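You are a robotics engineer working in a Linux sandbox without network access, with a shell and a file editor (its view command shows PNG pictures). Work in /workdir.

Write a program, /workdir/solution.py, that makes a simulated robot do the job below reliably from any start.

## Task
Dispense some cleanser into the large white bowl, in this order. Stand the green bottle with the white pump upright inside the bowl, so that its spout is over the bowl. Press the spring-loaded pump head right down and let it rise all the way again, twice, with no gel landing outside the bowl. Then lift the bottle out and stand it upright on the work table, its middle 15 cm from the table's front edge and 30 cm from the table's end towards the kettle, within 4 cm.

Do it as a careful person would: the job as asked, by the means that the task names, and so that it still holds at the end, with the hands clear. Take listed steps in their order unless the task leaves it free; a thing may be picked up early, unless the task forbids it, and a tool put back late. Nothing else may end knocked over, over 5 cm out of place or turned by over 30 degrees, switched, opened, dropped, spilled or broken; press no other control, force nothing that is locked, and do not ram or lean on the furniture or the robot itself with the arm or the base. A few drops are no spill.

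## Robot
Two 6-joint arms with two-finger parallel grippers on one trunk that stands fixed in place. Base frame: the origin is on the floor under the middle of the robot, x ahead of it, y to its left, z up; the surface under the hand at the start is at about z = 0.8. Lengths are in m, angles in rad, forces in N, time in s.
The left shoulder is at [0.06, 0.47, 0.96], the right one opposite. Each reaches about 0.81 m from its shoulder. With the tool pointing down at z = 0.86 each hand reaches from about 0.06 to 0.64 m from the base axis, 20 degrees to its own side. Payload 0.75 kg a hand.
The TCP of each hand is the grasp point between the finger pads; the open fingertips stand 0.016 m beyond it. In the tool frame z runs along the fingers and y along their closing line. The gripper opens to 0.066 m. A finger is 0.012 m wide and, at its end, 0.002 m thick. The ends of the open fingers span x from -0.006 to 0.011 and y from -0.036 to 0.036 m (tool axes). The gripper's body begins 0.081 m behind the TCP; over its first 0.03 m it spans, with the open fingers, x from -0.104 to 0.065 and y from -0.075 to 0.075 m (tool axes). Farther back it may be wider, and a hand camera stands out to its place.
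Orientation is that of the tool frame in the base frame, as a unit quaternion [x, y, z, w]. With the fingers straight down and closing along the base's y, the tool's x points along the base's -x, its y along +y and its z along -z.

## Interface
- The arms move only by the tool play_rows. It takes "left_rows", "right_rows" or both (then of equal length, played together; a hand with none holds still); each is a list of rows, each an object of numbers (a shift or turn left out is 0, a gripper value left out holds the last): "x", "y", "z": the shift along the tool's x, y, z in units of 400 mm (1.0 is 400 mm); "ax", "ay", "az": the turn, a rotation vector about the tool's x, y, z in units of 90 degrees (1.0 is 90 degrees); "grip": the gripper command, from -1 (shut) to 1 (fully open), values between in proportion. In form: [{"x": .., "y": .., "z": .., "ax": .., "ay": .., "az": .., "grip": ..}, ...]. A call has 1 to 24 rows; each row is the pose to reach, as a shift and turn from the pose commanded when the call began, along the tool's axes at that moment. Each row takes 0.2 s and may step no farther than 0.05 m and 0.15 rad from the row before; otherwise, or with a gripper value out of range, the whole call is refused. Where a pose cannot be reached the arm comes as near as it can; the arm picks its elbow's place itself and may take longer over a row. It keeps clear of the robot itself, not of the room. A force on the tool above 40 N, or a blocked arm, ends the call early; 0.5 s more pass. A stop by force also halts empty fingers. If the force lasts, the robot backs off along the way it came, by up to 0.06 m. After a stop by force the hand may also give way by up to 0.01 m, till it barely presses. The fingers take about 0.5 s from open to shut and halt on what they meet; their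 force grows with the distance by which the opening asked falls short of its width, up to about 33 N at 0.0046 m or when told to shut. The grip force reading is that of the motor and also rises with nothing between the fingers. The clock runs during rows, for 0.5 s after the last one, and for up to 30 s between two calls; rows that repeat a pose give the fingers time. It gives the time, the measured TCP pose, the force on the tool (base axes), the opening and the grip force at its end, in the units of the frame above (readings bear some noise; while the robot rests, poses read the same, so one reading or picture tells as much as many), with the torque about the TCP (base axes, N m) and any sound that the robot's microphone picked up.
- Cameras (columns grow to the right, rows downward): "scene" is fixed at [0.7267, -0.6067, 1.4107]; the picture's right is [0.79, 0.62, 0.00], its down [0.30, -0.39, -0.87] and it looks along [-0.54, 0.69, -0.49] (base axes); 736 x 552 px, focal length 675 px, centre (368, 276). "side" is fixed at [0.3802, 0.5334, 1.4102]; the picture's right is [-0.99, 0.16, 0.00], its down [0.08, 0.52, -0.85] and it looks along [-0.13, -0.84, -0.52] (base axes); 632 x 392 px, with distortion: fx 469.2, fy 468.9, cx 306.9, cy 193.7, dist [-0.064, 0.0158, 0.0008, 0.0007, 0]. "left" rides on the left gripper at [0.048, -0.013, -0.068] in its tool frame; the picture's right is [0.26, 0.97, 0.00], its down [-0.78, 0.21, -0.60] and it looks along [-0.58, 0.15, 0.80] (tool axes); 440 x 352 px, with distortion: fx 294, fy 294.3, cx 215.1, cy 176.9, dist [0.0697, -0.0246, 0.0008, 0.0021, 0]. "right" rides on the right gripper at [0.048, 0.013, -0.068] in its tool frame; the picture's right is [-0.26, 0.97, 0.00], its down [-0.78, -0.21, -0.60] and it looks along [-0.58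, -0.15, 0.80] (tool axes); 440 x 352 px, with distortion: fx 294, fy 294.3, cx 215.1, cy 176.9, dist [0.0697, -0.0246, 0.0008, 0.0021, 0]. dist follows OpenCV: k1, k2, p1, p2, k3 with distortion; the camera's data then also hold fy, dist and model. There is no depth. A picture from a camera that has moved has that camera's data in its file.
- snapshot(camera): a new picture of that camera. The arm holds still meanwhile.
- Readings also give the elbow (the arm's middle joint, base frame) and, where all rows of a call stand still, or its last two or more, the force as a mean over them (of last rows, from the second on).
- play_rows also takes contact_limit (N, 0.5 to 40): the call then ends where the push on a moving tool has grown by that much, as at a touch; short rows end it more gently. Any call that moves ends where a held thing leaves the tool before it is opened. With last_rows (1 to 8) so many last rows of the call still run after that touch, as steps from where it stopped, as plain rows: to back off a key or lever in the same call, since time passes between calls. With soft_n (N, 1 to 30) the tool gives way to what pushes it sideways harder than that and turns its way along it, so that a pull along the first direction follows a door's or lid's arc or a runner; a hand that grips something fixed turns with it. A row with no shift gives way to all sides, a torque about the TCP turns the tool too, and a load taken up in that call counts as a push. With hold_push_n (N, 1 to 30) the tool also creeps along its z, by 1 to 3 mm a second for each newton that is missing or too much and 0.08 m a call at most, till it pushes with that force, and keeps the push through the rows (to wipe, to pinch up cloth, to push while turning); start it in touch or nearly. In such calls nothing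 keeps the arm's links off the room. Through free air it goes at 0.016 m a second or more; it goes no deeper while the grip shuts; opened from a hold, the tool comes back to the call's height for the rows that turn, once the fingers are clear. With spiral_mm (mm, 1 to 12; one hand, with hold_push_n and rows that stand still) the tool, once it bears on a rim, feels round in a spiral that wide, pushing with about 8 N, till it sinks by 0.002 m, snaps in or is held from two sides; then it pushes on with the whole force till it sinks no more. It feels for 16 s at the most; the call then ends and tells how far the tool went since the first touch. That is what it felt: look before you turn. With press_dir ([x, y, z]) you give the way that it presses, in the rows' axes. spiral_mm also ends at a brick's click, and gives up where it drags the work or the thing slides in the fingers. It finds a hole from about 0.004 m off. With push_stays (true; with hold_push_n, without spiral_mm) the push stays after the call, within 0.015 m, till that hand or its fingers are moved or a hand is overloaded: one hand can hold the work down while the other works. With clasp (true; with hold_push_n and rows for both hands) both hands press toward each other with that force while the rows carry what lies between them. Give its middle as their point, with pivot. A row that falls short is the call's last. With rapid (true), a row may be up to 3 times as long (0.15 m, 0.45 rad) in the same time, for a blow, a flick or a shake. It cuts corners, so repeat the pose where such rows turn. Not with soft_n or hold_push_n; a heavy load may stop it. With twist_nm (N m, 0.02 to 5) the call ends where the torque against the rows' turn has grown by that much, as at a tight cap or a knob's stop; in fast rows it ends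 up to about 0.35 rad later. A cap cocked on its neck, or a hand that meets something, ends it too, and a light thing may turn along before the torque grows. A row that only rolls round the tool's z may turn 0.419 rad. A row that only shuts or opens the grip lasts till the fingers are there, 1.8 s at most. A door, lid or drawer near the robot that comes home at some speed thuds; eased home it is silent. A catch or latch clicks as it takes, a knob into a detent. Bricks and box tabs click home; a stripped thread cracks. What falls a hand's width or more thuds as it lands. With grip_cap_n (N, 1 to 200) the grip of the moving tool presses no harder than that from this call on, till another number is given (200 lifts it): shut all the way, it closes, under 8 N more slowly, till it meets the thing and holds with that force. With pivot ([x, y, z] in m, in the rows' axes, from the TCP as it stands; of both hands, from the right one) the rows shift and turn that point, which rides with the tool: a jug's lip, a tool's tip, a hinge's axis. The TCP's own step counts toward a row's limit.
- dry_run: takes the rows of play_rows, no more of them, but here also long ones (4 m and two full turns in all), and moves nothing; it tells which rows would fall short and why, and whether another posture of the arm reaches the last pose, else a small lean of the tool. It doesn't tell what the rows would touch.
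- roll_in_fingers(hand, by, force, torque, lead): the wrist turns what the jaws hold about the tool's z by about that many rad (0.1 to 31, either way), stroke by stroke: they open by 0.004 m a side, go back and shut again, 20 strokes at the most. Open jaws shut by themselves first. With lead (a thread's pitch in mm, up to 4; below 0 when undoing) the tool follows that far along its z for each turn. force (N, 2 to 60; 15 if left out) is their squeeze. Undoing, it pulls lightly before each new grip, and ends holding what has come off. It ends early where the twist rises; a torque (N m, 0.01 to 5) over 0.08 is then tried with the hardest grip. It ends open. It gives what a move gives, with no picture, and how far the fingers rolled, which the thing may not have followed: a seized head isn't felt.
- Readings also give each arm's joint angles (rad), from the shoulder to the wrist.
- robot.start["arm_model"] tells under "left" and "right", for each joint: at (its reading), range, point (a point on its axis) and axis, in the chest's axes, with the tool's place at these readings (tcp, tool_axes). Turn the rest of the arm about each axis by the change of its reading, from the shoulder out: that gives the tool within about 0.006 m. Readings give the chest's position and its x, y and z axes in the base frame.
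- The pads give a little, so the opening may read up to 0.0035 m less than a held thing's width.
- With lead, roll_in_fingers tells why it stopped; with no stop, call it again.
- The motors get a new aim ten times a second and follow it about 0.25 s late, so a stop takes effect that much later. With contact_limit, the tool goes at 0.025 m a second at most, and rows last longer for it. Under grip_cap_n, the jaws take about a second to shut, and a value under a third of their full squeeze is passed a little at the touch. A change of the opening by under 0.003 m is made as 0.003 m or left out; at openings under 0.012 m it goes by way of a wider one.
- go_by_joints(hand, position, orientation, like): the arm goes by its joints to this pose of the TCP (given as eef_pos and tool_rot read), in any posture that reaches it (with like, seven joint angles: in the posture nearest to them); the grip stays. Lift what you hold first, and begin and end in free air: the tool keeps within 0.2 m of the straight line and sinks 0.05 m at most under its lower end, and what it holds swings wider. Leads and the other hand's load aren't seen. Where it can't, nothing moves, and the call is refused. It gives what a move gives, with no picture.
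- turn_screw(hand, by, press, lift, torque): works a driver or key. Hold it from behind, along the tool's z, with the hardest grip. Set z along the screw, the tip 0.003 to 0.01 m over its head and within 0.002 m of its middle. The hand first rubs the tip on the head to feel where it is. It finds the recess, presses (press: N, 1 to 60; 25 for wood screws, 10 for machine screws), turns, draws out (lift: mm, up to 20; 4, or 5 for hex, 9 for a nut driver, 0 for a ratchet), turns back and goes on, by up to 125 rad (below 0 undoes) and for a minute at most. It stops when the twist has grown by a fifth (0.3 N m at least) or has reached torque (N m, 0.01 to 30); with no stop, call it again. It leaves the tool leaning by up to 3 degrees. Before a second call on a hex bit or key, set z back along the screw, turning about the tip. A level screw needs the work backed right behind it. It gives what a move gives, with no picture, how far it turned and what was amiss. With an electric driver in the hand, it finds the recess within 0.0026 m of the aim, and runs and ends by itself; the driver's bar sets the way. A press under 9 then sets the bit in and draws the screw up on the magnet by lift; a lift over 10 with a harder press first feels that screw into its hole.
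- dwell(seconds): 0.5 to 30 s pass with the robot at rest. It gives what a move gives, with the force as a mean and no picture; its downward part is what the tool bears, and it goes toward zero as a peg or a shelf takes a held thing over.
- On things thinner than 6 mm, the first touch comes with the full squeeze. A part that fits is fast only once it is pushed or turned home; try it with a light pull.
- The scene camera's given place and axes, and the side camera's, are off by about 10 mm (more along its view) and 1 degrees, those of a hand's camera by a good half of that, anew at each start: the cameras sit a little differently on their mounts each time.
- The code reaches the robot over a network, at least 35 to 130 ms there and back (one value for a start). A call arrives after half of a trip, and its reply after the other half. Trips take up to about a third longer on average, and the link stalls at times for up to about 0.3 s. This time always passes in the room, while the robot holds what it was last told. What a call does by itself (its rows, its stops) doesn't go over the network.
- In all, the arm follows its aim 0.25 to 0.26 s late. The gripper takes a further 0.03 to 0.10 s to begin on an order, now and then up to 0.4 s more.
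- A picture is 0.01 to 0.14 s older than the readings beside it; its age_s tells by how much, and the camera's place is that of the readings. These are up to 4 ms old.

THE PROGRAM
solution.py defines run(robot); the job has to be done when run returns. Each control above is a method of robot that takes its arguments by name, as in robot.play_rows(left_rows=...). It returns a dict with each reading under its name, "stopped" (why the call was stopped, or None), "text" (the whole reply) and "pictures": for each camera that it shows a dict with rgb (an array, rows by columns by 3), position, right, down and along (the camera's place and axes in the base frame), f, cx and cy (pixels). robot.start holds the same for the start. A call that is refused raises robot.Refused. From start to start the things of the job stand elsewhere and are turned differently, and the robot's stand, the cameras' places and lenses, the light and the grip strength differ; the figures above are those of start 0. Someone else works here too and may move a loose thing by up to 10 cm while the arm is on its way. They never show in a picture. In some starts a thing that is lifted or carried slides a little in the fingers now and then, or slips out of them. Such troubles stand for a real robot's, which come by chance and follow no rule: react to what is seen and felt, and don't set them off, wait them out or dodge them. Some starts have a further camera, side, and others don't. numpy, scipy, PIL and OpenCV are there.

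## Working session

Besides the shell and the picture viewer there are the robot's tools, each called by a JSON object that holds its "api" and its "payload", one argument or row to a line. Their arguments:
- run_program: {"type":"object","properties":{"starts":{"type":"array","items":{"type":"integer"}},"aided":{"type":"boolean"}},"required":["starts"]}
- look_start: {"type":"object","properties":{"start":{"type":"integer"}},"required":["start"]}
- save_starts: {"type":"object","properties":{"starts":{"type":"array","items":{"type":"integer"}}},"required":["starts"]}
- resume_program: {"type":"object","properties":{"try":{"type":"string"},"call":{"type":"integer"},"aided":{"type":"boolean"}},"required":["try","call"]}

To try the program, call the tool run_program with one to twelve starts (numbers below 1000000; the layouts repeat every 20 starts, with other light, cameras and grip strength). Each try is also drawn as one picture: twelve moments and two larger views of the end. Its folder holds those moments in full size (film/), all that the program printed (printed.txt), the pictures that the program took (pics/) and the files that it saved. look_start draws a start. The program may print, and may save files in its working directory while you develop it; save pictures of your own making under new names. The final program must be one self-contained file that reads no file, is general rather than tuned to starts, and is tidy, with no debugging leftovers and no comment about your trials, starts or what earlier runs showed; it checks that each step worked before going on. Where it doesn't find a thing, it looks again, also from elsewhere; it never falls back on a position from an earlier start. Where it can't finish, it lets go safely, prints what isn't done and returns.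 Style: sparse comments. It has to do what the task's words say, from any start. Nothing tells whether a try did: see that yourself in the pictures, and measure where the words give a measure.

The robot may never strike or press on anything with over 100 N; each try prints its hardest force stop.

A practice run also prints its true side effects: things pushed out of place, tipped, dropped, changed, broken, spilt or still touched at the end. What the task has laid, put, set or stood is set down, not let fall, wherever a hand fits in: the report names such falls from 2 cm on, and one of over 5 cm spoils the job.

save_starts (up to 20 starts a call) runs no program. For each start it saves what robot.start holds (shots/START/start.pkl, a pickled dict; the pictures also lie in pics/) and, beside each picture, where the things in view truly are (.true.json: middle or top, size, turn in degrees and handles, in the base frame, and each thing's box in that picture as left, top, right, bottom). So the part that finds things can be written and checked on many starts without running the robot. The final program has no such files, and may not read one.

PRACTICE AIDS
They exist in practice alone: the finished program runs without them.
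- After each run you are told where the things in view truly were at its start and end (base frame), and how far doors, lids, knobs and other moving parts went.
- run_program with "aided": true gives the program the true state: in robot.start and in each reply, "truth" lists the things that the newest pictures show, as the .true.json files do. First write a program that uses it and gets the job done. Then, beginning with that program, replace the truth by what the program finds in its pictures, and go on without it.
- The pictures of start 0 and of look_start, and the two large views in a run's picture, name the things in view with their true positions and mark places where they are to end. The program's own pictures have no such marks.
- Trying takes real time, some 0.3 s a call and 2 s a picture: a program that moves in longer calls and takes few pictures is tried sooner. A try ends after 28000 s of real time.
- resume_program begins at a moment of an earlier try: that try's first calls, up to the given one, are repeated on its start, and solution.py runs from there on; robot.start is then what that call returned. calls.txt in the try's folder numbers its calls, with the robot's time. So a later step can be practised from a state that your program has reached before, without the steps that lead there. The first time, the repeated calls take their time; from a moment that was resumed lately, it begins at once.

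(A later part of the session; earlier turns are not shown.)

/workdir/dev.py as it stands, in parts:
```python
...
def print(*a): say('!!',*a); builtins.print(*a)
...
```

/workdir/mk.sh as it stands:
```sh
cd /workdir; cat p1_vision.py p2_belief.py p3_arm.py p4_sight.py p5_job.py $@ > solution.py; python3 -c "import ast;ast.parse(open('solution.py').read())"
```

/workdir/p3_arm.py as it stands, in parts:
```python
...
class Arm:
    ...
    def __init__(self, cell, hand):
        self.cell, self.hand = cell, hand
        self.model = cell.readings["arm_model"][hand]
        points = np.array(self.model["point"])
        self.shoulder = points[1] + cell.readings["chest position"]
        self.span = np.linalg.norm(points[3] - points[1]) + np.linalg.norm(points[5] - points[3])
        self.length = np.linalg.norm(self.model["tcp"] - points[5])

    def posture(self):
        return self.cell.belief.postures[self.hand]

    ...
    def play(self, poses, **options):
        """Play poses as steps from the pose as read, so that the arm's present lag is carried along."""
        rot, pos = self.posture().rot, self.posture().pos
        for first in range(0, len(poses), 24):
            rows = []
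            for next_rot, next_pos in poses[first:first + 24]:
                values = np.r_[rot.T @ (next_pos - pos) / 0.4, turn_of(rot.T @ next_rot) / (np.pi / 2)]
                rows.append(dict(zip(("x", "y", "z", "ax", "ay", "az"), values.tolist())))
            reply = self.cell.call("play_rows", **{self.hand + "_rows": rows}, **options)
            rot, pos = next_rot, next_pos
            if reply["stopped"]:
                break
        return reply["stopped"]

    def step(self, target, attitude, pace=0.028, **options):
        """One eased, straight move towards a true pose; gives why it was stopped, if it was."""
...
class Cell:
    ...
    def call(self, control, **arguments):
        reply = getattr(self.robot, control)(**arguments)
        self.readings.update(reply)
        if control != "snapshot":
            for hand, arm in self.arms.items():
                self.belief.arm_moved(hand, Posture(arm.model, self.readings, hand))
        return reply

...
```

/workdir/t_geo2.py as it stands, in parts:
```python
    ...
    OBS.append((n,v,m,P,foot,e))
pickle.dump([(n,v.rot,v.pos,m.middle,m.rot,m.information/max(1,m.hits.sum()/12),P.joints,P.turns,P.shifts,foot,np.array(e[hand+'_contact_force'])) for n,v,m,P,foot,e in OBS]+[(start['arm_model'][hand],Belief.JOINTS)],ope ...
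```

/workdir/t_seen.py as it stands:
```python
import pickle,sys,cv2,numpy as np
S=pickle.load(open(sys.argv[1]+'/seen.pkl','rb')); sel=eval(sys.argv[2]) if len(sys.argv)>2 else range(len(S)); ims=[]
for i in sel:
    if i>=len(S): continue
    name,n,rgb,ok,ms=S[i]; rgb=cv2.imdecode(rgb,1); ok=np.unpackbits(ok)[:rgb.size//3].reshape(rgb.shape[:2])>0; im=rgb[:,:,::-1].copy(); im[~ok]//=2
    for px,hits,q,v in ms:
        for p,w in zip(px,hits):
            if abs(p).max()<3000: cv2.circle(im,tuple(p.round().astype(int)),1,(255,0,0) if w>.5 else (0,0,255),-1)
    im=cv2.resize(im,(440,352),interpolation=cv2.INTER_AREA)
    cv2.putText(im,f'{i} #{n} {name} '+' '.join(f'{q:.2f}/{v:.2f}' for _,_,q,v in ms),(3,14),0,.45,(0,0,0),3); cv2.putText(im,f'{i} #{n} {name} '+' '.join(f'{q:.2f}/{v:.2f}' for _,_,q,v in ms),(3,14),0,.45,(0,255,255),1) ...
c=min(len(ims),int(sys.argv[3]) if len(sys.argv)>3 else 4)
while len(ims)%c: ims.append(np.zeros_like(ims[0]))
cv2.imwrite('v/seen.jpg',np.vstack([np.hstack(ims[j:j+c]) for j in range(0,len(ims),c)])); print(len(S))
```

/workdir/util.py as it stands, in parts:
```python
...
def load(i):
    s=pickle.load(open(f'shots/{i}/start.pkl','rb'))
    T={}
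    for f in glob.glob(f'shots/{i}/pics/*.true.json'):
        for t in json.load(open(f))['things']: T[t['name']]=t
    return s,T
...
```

```bash
cd /workdir; python3 t_sum.py 015; grep -h 'MISS.*b[o]' runs/015*/dev.txt | cut -c1-100; grep -ho 'mis[0-9][0-9]' runs/015*/dev.txt | sort | uniq -c | tr '\n' ' '
```

```text
25(L5) t362 picks5 strokes2 err[0. 0.] maxtilt5 peaks[13.0, 13.0] | the bottle is not where it was | DONE
26(L6) t341 picks4 strokes2 err[-5. -5.] maxtilt5 peaks[13.0, 13.0] |  | DONE
28(L8) t261 picks3 strokes2 err[-1. -1.] maxtilt5 peaks[13.0, 13.0] | the bottle is not where it was | DONE
31(L11) t248 picks3 strokes2 err[ 0. -1.] maxtilt3 peaks[13.0, 13.0] | the right hand was stopped | DONE
32(L12) t375 picks2 strokes2 err[137.  83.] maxtilt90 peaks[13.0, 13.0] | the right hand was stopped ; no upright bottle is to be seen ; no upright bottle is to be seen ; no upright bottle is to be seen ; no upright bottle is to be seen ; Not done | NOT DONE
37(L17) t210 picks2 strokes2 err[ 3. -4.] maxtilt3 peaks[13.0, 13.0] |  | DONE
     MISS [24] right bottle q0.10 v0.56 mis-1 [410.1   1.2 800.6] [ 0.3 -0.2] spout 306
     MISS [24] right bottle q0.23 v0.47 mis-1 [410.1   1.2 800.6] [ 0.3 -0.2] spout 306
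     MISS [40] scene bowl q0.50 v0.66 mis-1 [ 474.6 -246.9  801.9]  
     MISS [51] scene bowl q0.48 v0.66 mis-1 [ 474.4 -247.6  802.6]  
     MISS [61] right bottle q0.90 v0.54 mis38 [ 474.5 -245.3  808.9] [-0.  -0.2] spout 291
     MISS [62] right bottle q0.84 v0.50 mis30 [ 479.  -253.4  809.1] [-0.1  0.2] spout 291
     MISS [82] left bottle q0.80 v0.43 mis40 [412.1   6.6 903.5] [ 0.3 -0.1] inhand [3.  0.2 1.3] [ 
     MISS [17] left bottle q0.83 v0.38 mis29 [417.4  -4.5 911.6] [-1.5  0.6] inhand [3.4 0.1 0.9] [ 
     MISS [25] right bottle q0.89 v0.50 mis36 [412.   -8.9 802.4] [ 0.1 -0.2] spout 318
     MISS [54] right bottle q0.76 v0.49 mis37 [ 451.  -193.4  808.3] [-0.2 -0.2] spout 303
     MISS [55] right bottle q0.85 v0.53 mis52 [ 446.5 -185.   808.5] [ 0.1 -0.4] spout 303
     MISS [68] left bottle q0.72 v0.57 mis49 [410.5   1.9 800.6] [ 0.1 -0. ] spout 327
     MISS [69] left bottle q0.82 v0.49 mis39 [419.3  10.  801.2] [-0.3 -0.5] spout 327
     MISS [10] left bottle q0.29 v0.54 mis-1 [463.7  63.  799.7] [-0.  0.] spout 132
     MISS [10] left bottle q0.43 v0.56 mis-1 [463.7  63.  799.7] [-0.  0.] spout 132
     MISS [29] left bottle q0.49 v1.00 mis-1 [ 437.8 -180.8  808.5] [0.1 0.1] spout 24
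     MISS [40] right bottle q0.60 v0.55 mis78 [ 319.1 -145.8  806.6] [-0.  -0.2] spout 327
     MISS [41] right bottle q0.08 v0.52 mis-1 [ 337.3 -159.   806.8] [-0.9  0.7] spout 327
      4 mis10       1 mis11       1 mis13       2 mis19       1 mis23       1 mis24       1 mis29       1 mis30       1 mis36       1 mis37       1 mis38       1 mis39       1 mis40       1 mis49       1 mis52       1 mis78 
```

```bash
cd /workdir && for s in 31 32; do echo "--- $s"; grep -B3 -A4 'left the tool' runs/015_start$s/dev.txt | cut -c1-200; done; echo; grep -B4 -A7 'MISS \[40\]' runs/015_start37/dev.txt | cut -c1-140; grep -B7 -A5 'MISS \[54\]' runs/015_start26/dev.txt | cut -c1-140;  python3 t_seen.py runs/015_start37 "[39,40,41,42]" 4
```

```text
--- 31
     see [44] right bottle q0.81 v0.44 mis1 [ 433.2 -195.5  807.8] [0.1 0.3] spout 69
#142 163 r d0 [ 433.  -194.6  950.3] [13. -0.  0.] q [-0.  -0.7] F [-7. -3.  6.] 0.0288  [0.429, -0.199, 0.878] 0 -0.0
     see [45] right bottle q0.80 v0.38 mis0 [ 434.3 -195.1  808.1] [-0.   0.3] inhand [ 3.6 -0.3  0.4] [  0.4 -12.9]
#144 166 r d100 [ 433.6 -194.2 1034.9] [15. -0.  1.] q [-0.  -0.3] F [0. 0. 2.] 0.0 stopped in row 8 (right hand): the held thing left the tool; t [0.426, -0.206, 0.878] 0 -0.0
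!! Trouble: the right hand was stopped
== recover
== withdraw
#145 168 r d45 [ 433.8 -192.5 1076.8] [40.  0.  0.] q [-0.   0.5] F [-6. -5. -6.] 0.0  [0.426, -0.206, 0.878] 0 -0.0
--- 32
== put
#154 176 r d270 [ 422.6   86.5 1061.4] [13. -0. -1.] q [ 0.  -0.1] F [-12. -20.  -6.] 0.0282  [0.428, 0.083, 0.987] 2 -0.0
     see [47] right bottle q0.77 v0.39 mis3 [425.9  86.9 918.8] [-2.  -0.8] inhand [ 5.9  0.2 -1.5] [  0.  -14.9]
#156 180 r d77 [ 427.2   95.4 1000.9] [13.  0.  0.] q [-0.  -0.2] F [ 0.  1. -0.] 0.0 stopped in row 7 (right hand): the held thing left the tool; t [0.549, 0.18, 0.836] 90 -0.0
!! Trouble: the right hand was stopped
== recover
== withdraw
#157 182 r d79 [ 425.8   90.6 1086.7] [40. -0. -0.] q [-0.   0.8] F [-14. -24. -11.] 0.0  [0.567, 0.173, 0.836] 90 -0.0

#126 154 r d98 [ 217.1 -275.1 1024.2] [45.  0.  0.] q [-0.   0.7] F [6. 5. 6.] 0.066  [0.313, -0.149, 0.878] 0 -0.0
#127 155 r d0 [ 216.8 -275.3 1023.9] [45.  0.  0.] q [-0.   0.7] F [6. 5. 7.] 0.066  [0.313, -0.149, 0.878] 0 -0.0
     see [39] right bottle q0.86 v0.70 mis1 [ 319.1 -145.8  806.6] [-0.  -0.2] spout 327
#129 158 r d73 [ 241.9 -242.8  970.3] [21. -0.  1.] q [ 0.  -0.3] F [-1. -1. 10.] 0.066  [0.313, -0.149, 0.878] 0 -0.0
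     MISS [40] right bottle q0.60 v0.55 mis78 [ 319.1 -145.8  806.6] [-0.  -0.2] spout 327
     see [40] right bottle q0.76 v0.55 mis10 [ 337.3 -159.   806.8] [-0.9  0.7] spout 327
#131 160 r d43 [ 273.7 -230.4  947.4] [14. -0. -0.] q [ 0.  -0.8] F [-6. -4.  7.] 0.066  [0.313, -0.149, 0.878] 0 -0.0
     MISS [41] right bottle q0.08 v0.52 mis-1 [ 337.3 -159.   806.8] [-0.9  0.7] spout 327
     see [41] right bottle q0.85 v0.51 mis10 [ 319.6 -142.   807. ] [0. 0.] spout 327
#133 162 r d0 [ 275.8 -231.7  946.3] [14. -0. -1.] q [-0.  -0.8] F [-7. -4.  6.] 0.048  [0.313, -0.149, 0.878] 0 -0.0
#134 163 r d51 [ 288.3 -184.9  950.1] [13. -0. -0.] q [-0.  -0.8] F [-6. -8.  3.] 0.048  [0.313, -0.149, 0.878] 0 -0.0
     see [42] right bottle q0.82 v0.49 mis0 [ 319.1 -140.9  807.1] [ 0.1 -0.1] spout 327
#172 217 r d0 [ 379.5 -238.6 1077. ] [54.  1. -1.] q [0.  0.8] F [8. 8. 2.] 0.0659  [0.452, -0.192, 0.878] 0 -0.0
== pick
#173 221 l d292 [ 260.3  367.4 1153.3] [ 99.   5. -16.] q [0.  2.1] F [11. -6. 10.] 0.0563  [0.452, -0.192, 0.878] 0 -0.0
#174 222 r d95 [ 319.6 -285.8 1023.3] [45.  1. -0.] q [-0.   0.5] F [7. 7. 4.] 0.0659  [0.452, -0.192, 0.878] 0 -0.0
#175 224 r d0 [ 319.2 -286.  1022.8] [45.  1. -0.] q [-0.   0.5] F [8. 7. 4.] 0.0659  [0.452, -0.192, 0.878] 0 -0.0
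     see [53] right bottle q0.83 v0.70 mis1 [ 451.  -193.4  808.3] [-0.2 -0.2] spout 303
#177 226 r d68 [ 358.8 -272.3  971.9] [21. -1. -2.] q [ 0.  -0.5] F [0. 2. 8.] 0.0659  [0.452, -0.192, 0.878] 0 -0.0
     MISS [54] right bottle q0.76 v0.49 mis37 [ 451.  -193.4  808.3] [-0.2 -0.2] spout 303
     see [54] right bottle q0.76 v0.49 mis2 [ 446.5 -185.   808.5] [ 0.1 -0.4] spout 303
#179 229 r d39 [ 373.  -246.3  946.4] [13. -1. -1.] q [ 0.  -0.9] F [-7. -7.  7.] 0.0659  [0.452, -0.192, 0.878] 0 -0.0
     MISS [55] right bottle q0.85 v0.53 mis52 [ 446.5 -185.   808.5] [ 0.1 -0.4] spout 303
     see [55] right bottle q0.85 v0.53 mis2 [ 454.2 -194.1  808.6] [-0. -0.] spout 303
#181 231 r d0 [ 372.7 -244.2  945.6] [13. -1. -1.] q [ 0.  -0.9] F [-6. -7.  3.] 0.0477  [0.452, -0.192, 0.878] 0 -0.0
57
```

View /workdir/v/seen.jpg

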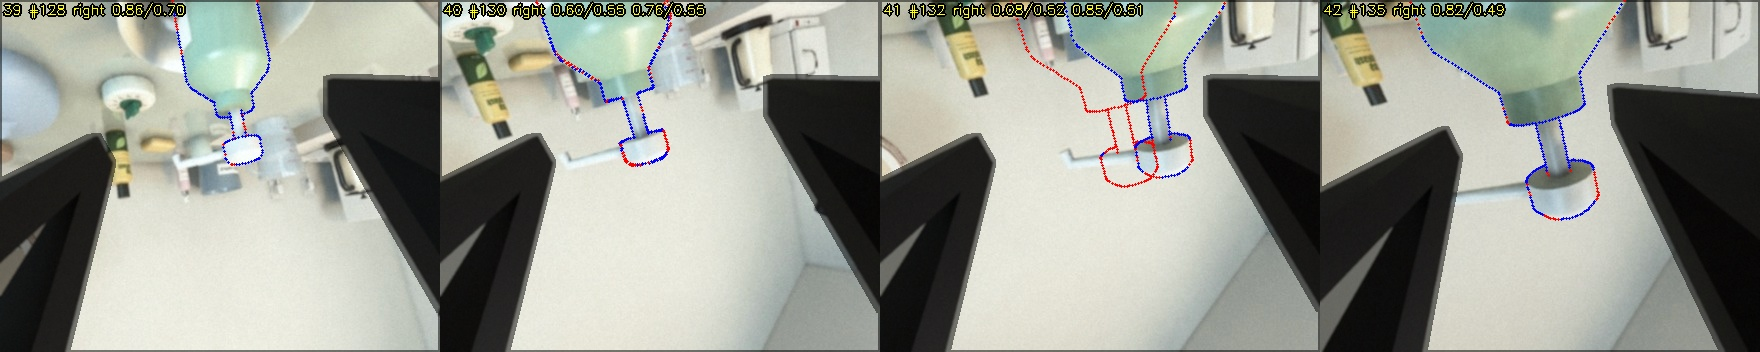

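```bash
cd /workdir && cat > t_still.py <<'E'
import sys,pickle,glob,json,numpy as np
from scipy.spatial.transform import Rotation as R
np.set_printoptions(precision=3,suppress=True,linewidth=200)
d=sys.argv[1]; hand=sys.argv[2]; lo,hi=int(sys.argv[3]),int(sys.argv[4])
start,LOG=pickle.load(open(d+'/log.pkl','rb'))
PICS=sorted(glob.glob(d+'/pics/*.json')); PICS=[p for p in PICS if 'true' not in p and '/000_' not in p]
snap={n:f for (n,e),f in zip([(n,e) for n,e in enumerate(LOG,1) if e['control']=='snapshot'],PICS)}
for n,e in enumerate(LOG,1):
    if lo<=n<=hi:
        r=R.from_quat(e[hand+'_tool_rot']).as_matrix(); p=np.array(e[hand+'_eef_pos'])
        if n in snap:
            c=json.load(open(snap[n])); print(n,'snap',e['clock'],c['age_s'],'cam in tool',r.T@(c['position']-p),r.T@c['right'],r.T@c['along'])
        else: print(n,e['clock'],len(e['args'].get(hand+'_rows',[])),p,np.array(e[hand+'_joint angles']),e['text'][:0])
E
python3 t_still.py runs/015_start37 right 126 135; python3 t_still.py runs/015_start26 right 175 181
```

```text
126 154.3 5 [ 0.215 -0.282  1.018] [ 0.885 -0.859  0.     2.546 -0.009  0.723 -0.007] 
127 155.3 2 [ 0.215 -0.283  1.018] [ 0.887 -0.862  0.     2.55  -0.01   0.719 -0.007] 
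128 snap 155.3 0.134 cam in tool [ 0.047  0.012 -0.068] [-0.256  0.967  0.001] [-0.577 -0.154  0.802]
129 157.8 7 [ 0.24  -0.246  0.961] [ 0.901 -0.597  0.     2.896  0.033 -0.309 -0.042] 
130 snap 157.8 0.119 cam in tool [ 0.047  0.011 -0.069] [-0.255  0.967 -0.001] [-0.577 -0.151  0.803]
131 160.0 4 [ 0.274 -0.234  0.938] [ 0.834 -0.199  0.     2.899  0.    -0.845 -0.033] 
132 snap 160.0 0.104 cam in tool [ 0.046  0.012 -0.068] [-0.255  0.967  0.   ] [-0.577 -0.153  0.802]
133 162.2 2 [ 0.274 -0.234  0.938] [ 0.833 -0.195  0.     2.899 -0.003 -0.846 -0.028] 
134 163.4 3 [ 0.287 -0.187  0.942] [ 0.892 -0.08   0.     2.754 -0.003 -0.829 -0.019] 
135 snap 163.4 0.105 cam in tool [ 0.046  0.012 -0.068] [-0.254  0.967  0.   ] [-0.577 -0.152  0.802]
175 223.5 2 [ 0.319 -0.28   1.027] [ 0.632 -0.574  0.     2.417 -0.002  0.482 -0.112] 
176 snap 223.5 0.014 cam in tool [ 0.046  0.013 -0.068] [-0.256  0.967 -0.001] [-0.576 -0.152  0.803]
177 226.3 7 [ 0.351 -0.26   0.979] [ 0.63  -0.298  0.     2.704  0.021 -0.508 -0.147] 
178 snap 226.3 0.041 cam in tool [ 0.047  0.013 -0.067] [-0.256  0.967 -0.001] [-0.575 -0.152  0.804]
179 228.6 4 [ 0.362 -0.231  0.954] [ 0.67  -0.016  0.     2.693  0.002 -0.913 -0.11 ] 
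180 snap 228.6 0.034 cam in tool [ 0.046  0.013 -0.067] [-0.258  0.966 -0.002] [-0.575 -0.152  0.804]
181 230.7 2 [ 0.362 -0.23   0.954] [ 0.675 -0.012  0.     2.691  0.009 -0.915 -0.112] 
```

```bash
cd /workdir && rm v/obs_*; sed -i 's/P.turns,P.shifts/0,0/' t_geo2.py; for a in "37 right" "26 right" "26 left"; do set -- $a; python3 t_geo2.py runs/015_start$1 $2; done; python3 t_geo3.py _ | cut -c1-130
```

```text
v/obs_26_left.pkl 13 joints [ 1.8  0.4 -0.2 -5.8 -2.3 -0.5] mount [-6.6  5.   3.6] [ 0.2 -0.2 -0.1] rms mm [2.9 2.5 0.6]
   14 [ 0.7  0.1  1.8 -0.   0.5] [-0.4  0.4 -0.8] [-3.3 -4.3] [-1.  3.  5.]
   17 [ 0.6  0.3  2.   0.  -0.3] [ 0.4 -1.5 -0.4] [-2.6 -3.7] [ 4. -2.  7.]
   20 [ 0.6  0.5  1.9 -0.  -0.6] [ 0.  -1.  -0.6] [0.2 0.5] [-13.   8.   5.]
   23 [ 0.6  0.5  1.8 -0.  -0.5] [ 0.  -0.6 -0.6] [0.5 0.8] [-14.   9.   4.]
   25 [ 0.6  0.6  1.6  0.  -0.4] [ 0.8 -0.4 -0.4] [0.5 0.6] [-16.  11.   3.]
   27 [ 0.6  0.7  1.5  0.  -0.3] [ 0.8 -0.4 -0.2] [0.5 0.5] [-17.  12.   2.]
   55 [ 0.9  0.2  2.2 -0.  -0.5] [ 1.1 -0.9  1. ] [-3.2 -2.3] [  9. -13.  -7.]
   220 [ 0.9 -0.2  2.1 -0.   0.4] [-1.3  1.8  0.5] [-4.1 -3. ] [ 2. -0.  7.]
   222 [ 0.9  0.   2.3 -0.  -0.4] [10.2  8.   1.3] [-2.  -4.6] [ 3. -1.  8.]
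   225 [ 0.8  0.2  2.3  0.  -0.7] [-0.5  0.7  0.4] [0.3 0.2] [-9.  8.  7.]
   228 [ 0.9  0.3  2.2  0.  -0.7] [-1.1  1.8  0.2] [0.5 0.6] [-8. 12.  3.]
   230 [ 0.9  0.4  2.   0.  -0.6] [-1.   2.2  0.2] [0.5 0.4] [-10.  13.   4.]
   261 [ 0.6  0.1  2.4 -0.1 -0.7] [ 0.6 -1.7  0.1] [0.3 0.3] [ 11. -10.  -7.]
v/obs_26_right.pkl 17 joints [-1.4 -0.1 -0.3  2.5  1.5  3.3] mount [-0.8  1.3  3.1] [ 0.1 -0.5 -0.2] rms mm [2.7 2.4 0.5]
   61 [ 0.9 -0.2  2.1 -0.   0.4] [ 1.2  1.4 -0.4] [-0.7  0.4] [1. 1. 7.]
   63 [ 0.9  0.   2.4  0.  -0.5] [-6.   4.7  0.6] [-0.  1.] [0. 4. 6.]
   66 [ 1.   0.2  2.3  0.  -0.8] [1.3 0.4 0.1] [-0.  0.] [-5. -9.  3.]
   69 [ 1.   0.3  2.2 -0.  -0.7] [ 1.4  1.  -0. ] [ 0.2 -0.2] [-6. -9.  2.]
   71 [ 1.   0.4  2.1 -0.  -0.7] [ 0.8  1.  -0.3] [ 0.6 -0.2] [ -9. -10.   3.]
   75 [ 1.   0.4  2.   0.  -0.6] [ 0.8  1.  -0.4] [ 0.4 -0.2] [-7. -9.  2.]
   107 [ 0.7  0.1  2.3  0.  -0.7] [-1.2 -0.7 -0.4] [-0.  -0.3] [ 1. -1.  1.]
   112 [ 0.7 -0.1  2.6  0.  -0.6] [-1.1 -1.8  0.2] [-1.   1.3] [10.  6. -4.]
   118 [ 0.6 -0.3  2.   0.   0.7] [-2.5 -1.3  0.1] [ 0.3 -0.5] [-9. -6. -7.]
   176 [ 0.6 -0.6  2.4 -0.   0.5] [ 0.2 -0.2 -0.1] [-0.5  0.5] [8. 7. 4.]
   178 [ 0.6 -0.3  2.7  0.  -0.5] [-8.6  7.7  1.2] [-0.2  1.4] [0. 2. 8.]
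   180 [ 0.7 -0.   2.7  0.  -0.9] [ 0.2 -0.8  0.8] [ 0.  -0.3] [-7. -7.  7.]
   183 [ 0.7  0.1  2.5 -0.  -0.9] [-0.4 -1.1  0.4] [-0.  -0.2] [-9. -6.  2.]
   185 [ 0.6  0.1  2.4 -0.  -0.8] [-0.6 -1.3 -0.2] [ 0.1 -0.4] [-9. -7.  3.]
   188 [ 0.7  0.2  2.4  0.  -0.8] [-1.2 -1.6 -0.5] [-0.  -0.3] [-8. -8.  2.]
   209 [ 1.   0.4  1.9 -0.  -0.6] [ 0.4  0.7 -0.8] [ 0.4 -0.2] [-4. -3. -1.]
   214 [ 1.   0.2  2.2  0.  -0.7] [0.8 0.8 0.1] [-0.2  0.2] [ 8. 10. -6.]
v/obs_37_right.pkl 10 joints [ 0.2 -0.1  0.5  0.8 -2.5  0.1] mount [5.  5.  4.4] [0.1 0.2 0.1] rms mm [6.  5.8 0.9]
   40 [ 0.9 -0.6  2.  -0.   1.6] [0.5 0.5 1. ] [0.2 0.3] [6. 6. 9.]
   75 [ 0.9 -0.5  2.2  0.   0.9] [-0.2 -0.3  1.1] [0.1 0.3] [ 1. -1.  7.]
   128 [ 0.9 -0.9  2.5 -0.   0.7] [-0.5 -0.1 -1.6] [ 3.3 -2.6] [6. 5. 7.]
   130 [ 0.9 -0.6  2.9  0.  -0.3] [ 18.7 -17.   -0.8] [ 1.3 -5.6] [-1. -1. 10.]
   132 [ 0.8 -0.2  2.9  0.  -0.8] [-0.6  1.8 -0.6] [-0.1  0. ] [-6. -4.  7.]
   135 [ 0.9 -0.1  2.8 -0.  -0.8] [-0.3  1.6  0.1] [-0.3  0.2] [-6. -8.  3.]
   137 [ 0.9  0.   2.6 -0.  -0.8] [-0.4 -0.3  0. ] [-0.6  0.4] [-8. -6.  6.]
   140 [ 0.9  0.1  2.6  0.  -0.8] [-0.4 -0.9  0.5] [-0.6  0.5] [ -6. -10.   2.]
   162 [ 1.1  0.7  1.4  0.  -0.2] [-1.  -0.6  0.6] [-0.4  0.4] [-2. -3.  0.]
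   168 [ 1.1  0.5  1.8  0.  -0.3] [ 2.8  6.7 -0.9] [ 3.2 -1.4] [ 7. 16. -5.]
```

```bash
cd /workdir && python3 - <<'E'
import pickle
start,LOG=pickle.load(open('runs/015_start37/log.pkl','rb'))
rows=LOG[128]['args']['right_rows']
open('solution.py','w').write(f'''
import numpy as np, pickle
def run(robot):
    out=[]
    def snap(tag):
        r=robot.snapshot(camera="right"); out.append((tag,r["pictures"]["right"])); print(tag,r["pictures"]["right"]["position"],r["pictures"]["right"].get("age_s"),[k for k in r if k not in("pictures",)][:6])
    r=robot.play_rows(right_rows={rows!r}); print(r["clock"],r["right_joint angles"],r["right_eef_pos"])
    snap("a"); snap("b")
    r=robot.dwell(seconds=1); print(r["clock"],r["right_joint angles"],r["right_eef_pos"]); snap("c")
    pickle.dump(out,open("x.pkl","wb"))
''')
for r in rows: print({k:round(v,3) for k,v in r.items()})
E
```

```text
{'x': 0.001, 'y': 0.0, 'z': 0.009, 'ax': 0.0, 'ay': -0.013, 'az': -0.0}
{'x': 0.004, 'y': 0.001, 'z': 0.034, 'ax': 0.0, 'ay': -0.049, 'az': -0.0}
{'x': 0.007, 'y': 0.002, 'z': 0.071, 'ax': 0.0, 'ay': -0.1, 'az': -0.0}
{'x': 0.011, 'y': 0.003, 'z': 0.111, 'ax': 0.0, 'ay': -0.158, 'az': -0.001}
{'x': 0.015, 'y': 0.004, 'z': 0.148, 'ax': 0.0, 'ay': -0.209, 'az': -0.001}
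{'x': 0.018, 'y': 0.005, 'z': 0.173, 'ax': 0.0, 'ay': -0.245, 'az': -0.001}
{'x': 0.019, 'y': 0.005, 'z': 0.182, 'ax': 0.0, 'ay': -0.258, 'az': -0.001}
```

{"api": "resume_program", "payload": {
  "try": "015_start37",
  "call": 127
}}

```text
start 37: the program ran to its end; ended at 159 s after 5 calls; force stops 0; side effects: none; picture: runs/016_start37/film.png
truly, at the start (base frame, m): cleanser bottle middle [0.505, 0.031, 0.871], turned -8.0 degrees; splash bowl middle [0.313, -0.147, 0.833], turned -132.0 degrees; cleanser pump middle [0.514, 0.03, 0.975], slid to -0.0 (shut 0.0, open 0.013); work table top [0.608, -0.219, 0.8], turned 180.0 degrees; timer dial middle [0.555, -0.115, 0.837], turned to 0.0 degrees (shut 0.0, open 180.0); wind-up timer middle [0.555, -0.115, 0.814], turned -90.0 degrees
truly, at the end (base frame, m): cleanser bottle middle [0.313, -0.149, 0.878], turned -31.0 degrees; splash bowl middle [0.313, -0.147, 0.833], turned -132.0 degrees; cleanser pump middle [0.32, -0.153, 0.982], slid to -0.0 (shut 0.0, open 0.013); work table top [0.608, -0.219, 0.8], turned 180.0 degrees; timer dial middle [0.555, -0.115, 0.837], turned to 0.0 degrees (shut 0.0, open 180.0); wind-up timer middle [0.555, -0.115, 0.814], turned -90.0 degrees; mask practice form middle [0.625, -0.275, 0.838], turned 180.0 degrees
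truly, parts that move: cleanser pump slides from 0 (shut) to 13 (open) mm: -0 at the start, -0 to 13 on the way, -0 at the end; timer dial turns from 0 (shut) to 180 (open) degrees: 0 at the start, 0 to 0 on the way, 0 at the end; mist pump slides from 0 (shut) to 6 (open) mm: -0 at the start, -0 to -0 on the way, -0 at the end
157.3 [0.895, -0.6, 0.0, 2.894, 0.026, -0.304, -0.037] [0.2407, -0.2471, 0.9613]
a [ 0.1806 -0.3029  0.9463] 0.106 ['stopped', 'text', 'taken']
b [ 0.1807 -0.3026  0.946 ] 0.129 ['stopped', 'text', 'taken']
159.0 [0.899, -0.593, 0.0, 2.897, 0.037, -0.314, -0.045] [0.2406, -0.2467, 0.9605]
c [ 0.1805 -0.3031  0.9453] 0.125 ['stopped', 'text', 'taken']
```

```bash
cd /workdir && python3 - <<'E'
import pickle,cv2,numpy as np,glob
o=pickle.load(open('runs/016_start37/x.pkl','rb'))
S=pickle.load(open('runs/015_start37/seen.pkl','rb'))
ims=[cv2.imdecode(S[40][2],1)[:,:,::-1]]+[np.asarray(p['rgb'])[:,:,::-1] for t,p in o]
ims=[cv2.line(i.copy(),(196,0),(196,351),(0,0,255),1)[:230] for i in ims]
cv2.imwrite('v/a.jpg',np.hstack(ims))
E
```

```text
(no output)
```

View /workdir/v/a.jpg

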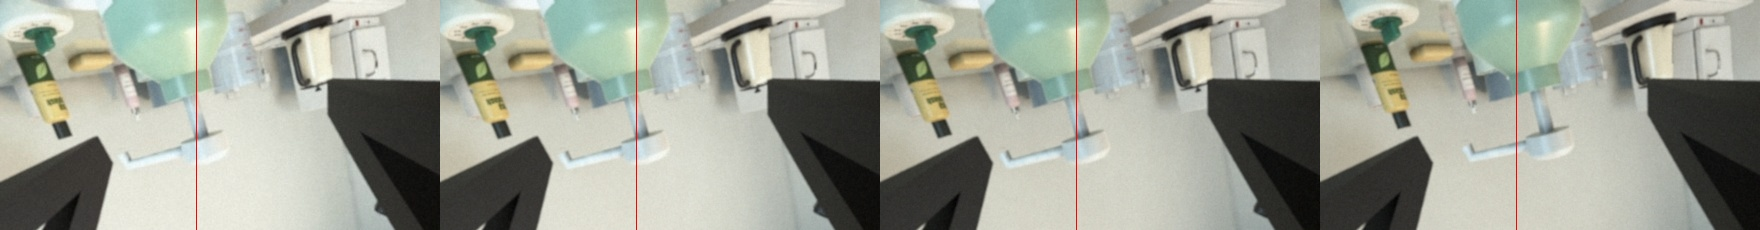

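```bash
cd /workdir && python3 - <<'E'
s=open('p3_arm.py').read()
s=s.replace('''        rot, pos = self.posture().rot, self.posture().pos
        for first in''','''        rot, pos, bend = self.posture().rot, self.posture().pos, self.posture().joints[5]
        for first in''')
s=s.replace('''                break
        return reply["stopped"]
''','''                break
        if bend * self.posture().joints[5] < 0:
            self.cell.call("dwell", seconds=1.5)  # the hand sways once the wrist has passed through straight
        return reply["stopped"]
''')
open('p3_arm.py','w').write(s)
import pickle,numpy as np,json
np.set_printoptions(precision=3,suppress=True)
start,LOG=pickle.load(open('runs/015_start32/log.pkl','rb'))
m=start['arm_model']['left']
for k in m: print(k,np.array(m[k]).round(3).tolist())
t=LOG[-1]['truth']; t=t['things'] if isinstance(t,dict) else t
for x in t:
    if 'cleanser' in x['name']: print(x)
E
grep -n 'FIND\|== ' runs/015_start32/dev.txt | tail -22 | head -8; sed -n 156,166p runs/015_start32/calls.txt | tr '\n' ';'; python3 t_seen.py runs/015_start32 "[48,49,50,51,52,53,56,57]" 4
```

```text
at [1.046, 0.29, 0.0, 0.903, 0.0, 1.962, 1.045]
range [[-3.054, 3.054], [-1.815, 1.222], [0.0, 0.0], [0.035, 3.107], [-3.054, 3.054], [-1.833, 2.199], [-3.054, 3.054]]
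point [[0.06, 0.47, -0.048], [0.06, 0.47, 0.0], [0.06, 0.47, 0.0], [0.132, 0.346, 0.27], [0.225, 0.186, 0.344], [0.271, 0.105, 0.381], [0.27, 0.106, 0.277]]
axis [[0.0, 0.0, -1.0], [0.865, 0.501, 0.0], [0.0, 0.0, 0.0], [0.865, 0.501, 0.0], [-0.466, 0.804, -0.37], [0.866, 0.501, -0.0], [0.006, -0.01, 1.0]]
197:== withdraw
199:== survey
202:     FIND bowl True [ 437.1 -182.3  802. ] spout 42 [..63]
203:     FIND bottle False [427.4  96.6 856.7] spout 42 [..63]
206:     FIND bottle False [427.4  96.6 856.7] spout 42 [..67]
209:     FIND bottle False [427.4  96.6 856.7] spout 42 [..71]
211:== recover
212:== withdraw
156 179.6 s play_rows;157 181.6 s play_rows;158 183.0 s play_rows;159 183.9 s play_rows;160 186.5 s play_rows;161 189.8 s play_rows;162 189.9 s snapshot;163 190.0 s snapshot;164 190.0 s snapshot;165 190.1 s snapshot;166 203.1 s play_rows;96Traceback (most recent call last):
  File "<stdin>", line 17, in <module>
numpy._core._exceptions._UFuncOutputCastingError: Cannot cast ufunc 'multiply' output from dtype('float64') to dtype('bool') with casting rule 'same_kind'
```

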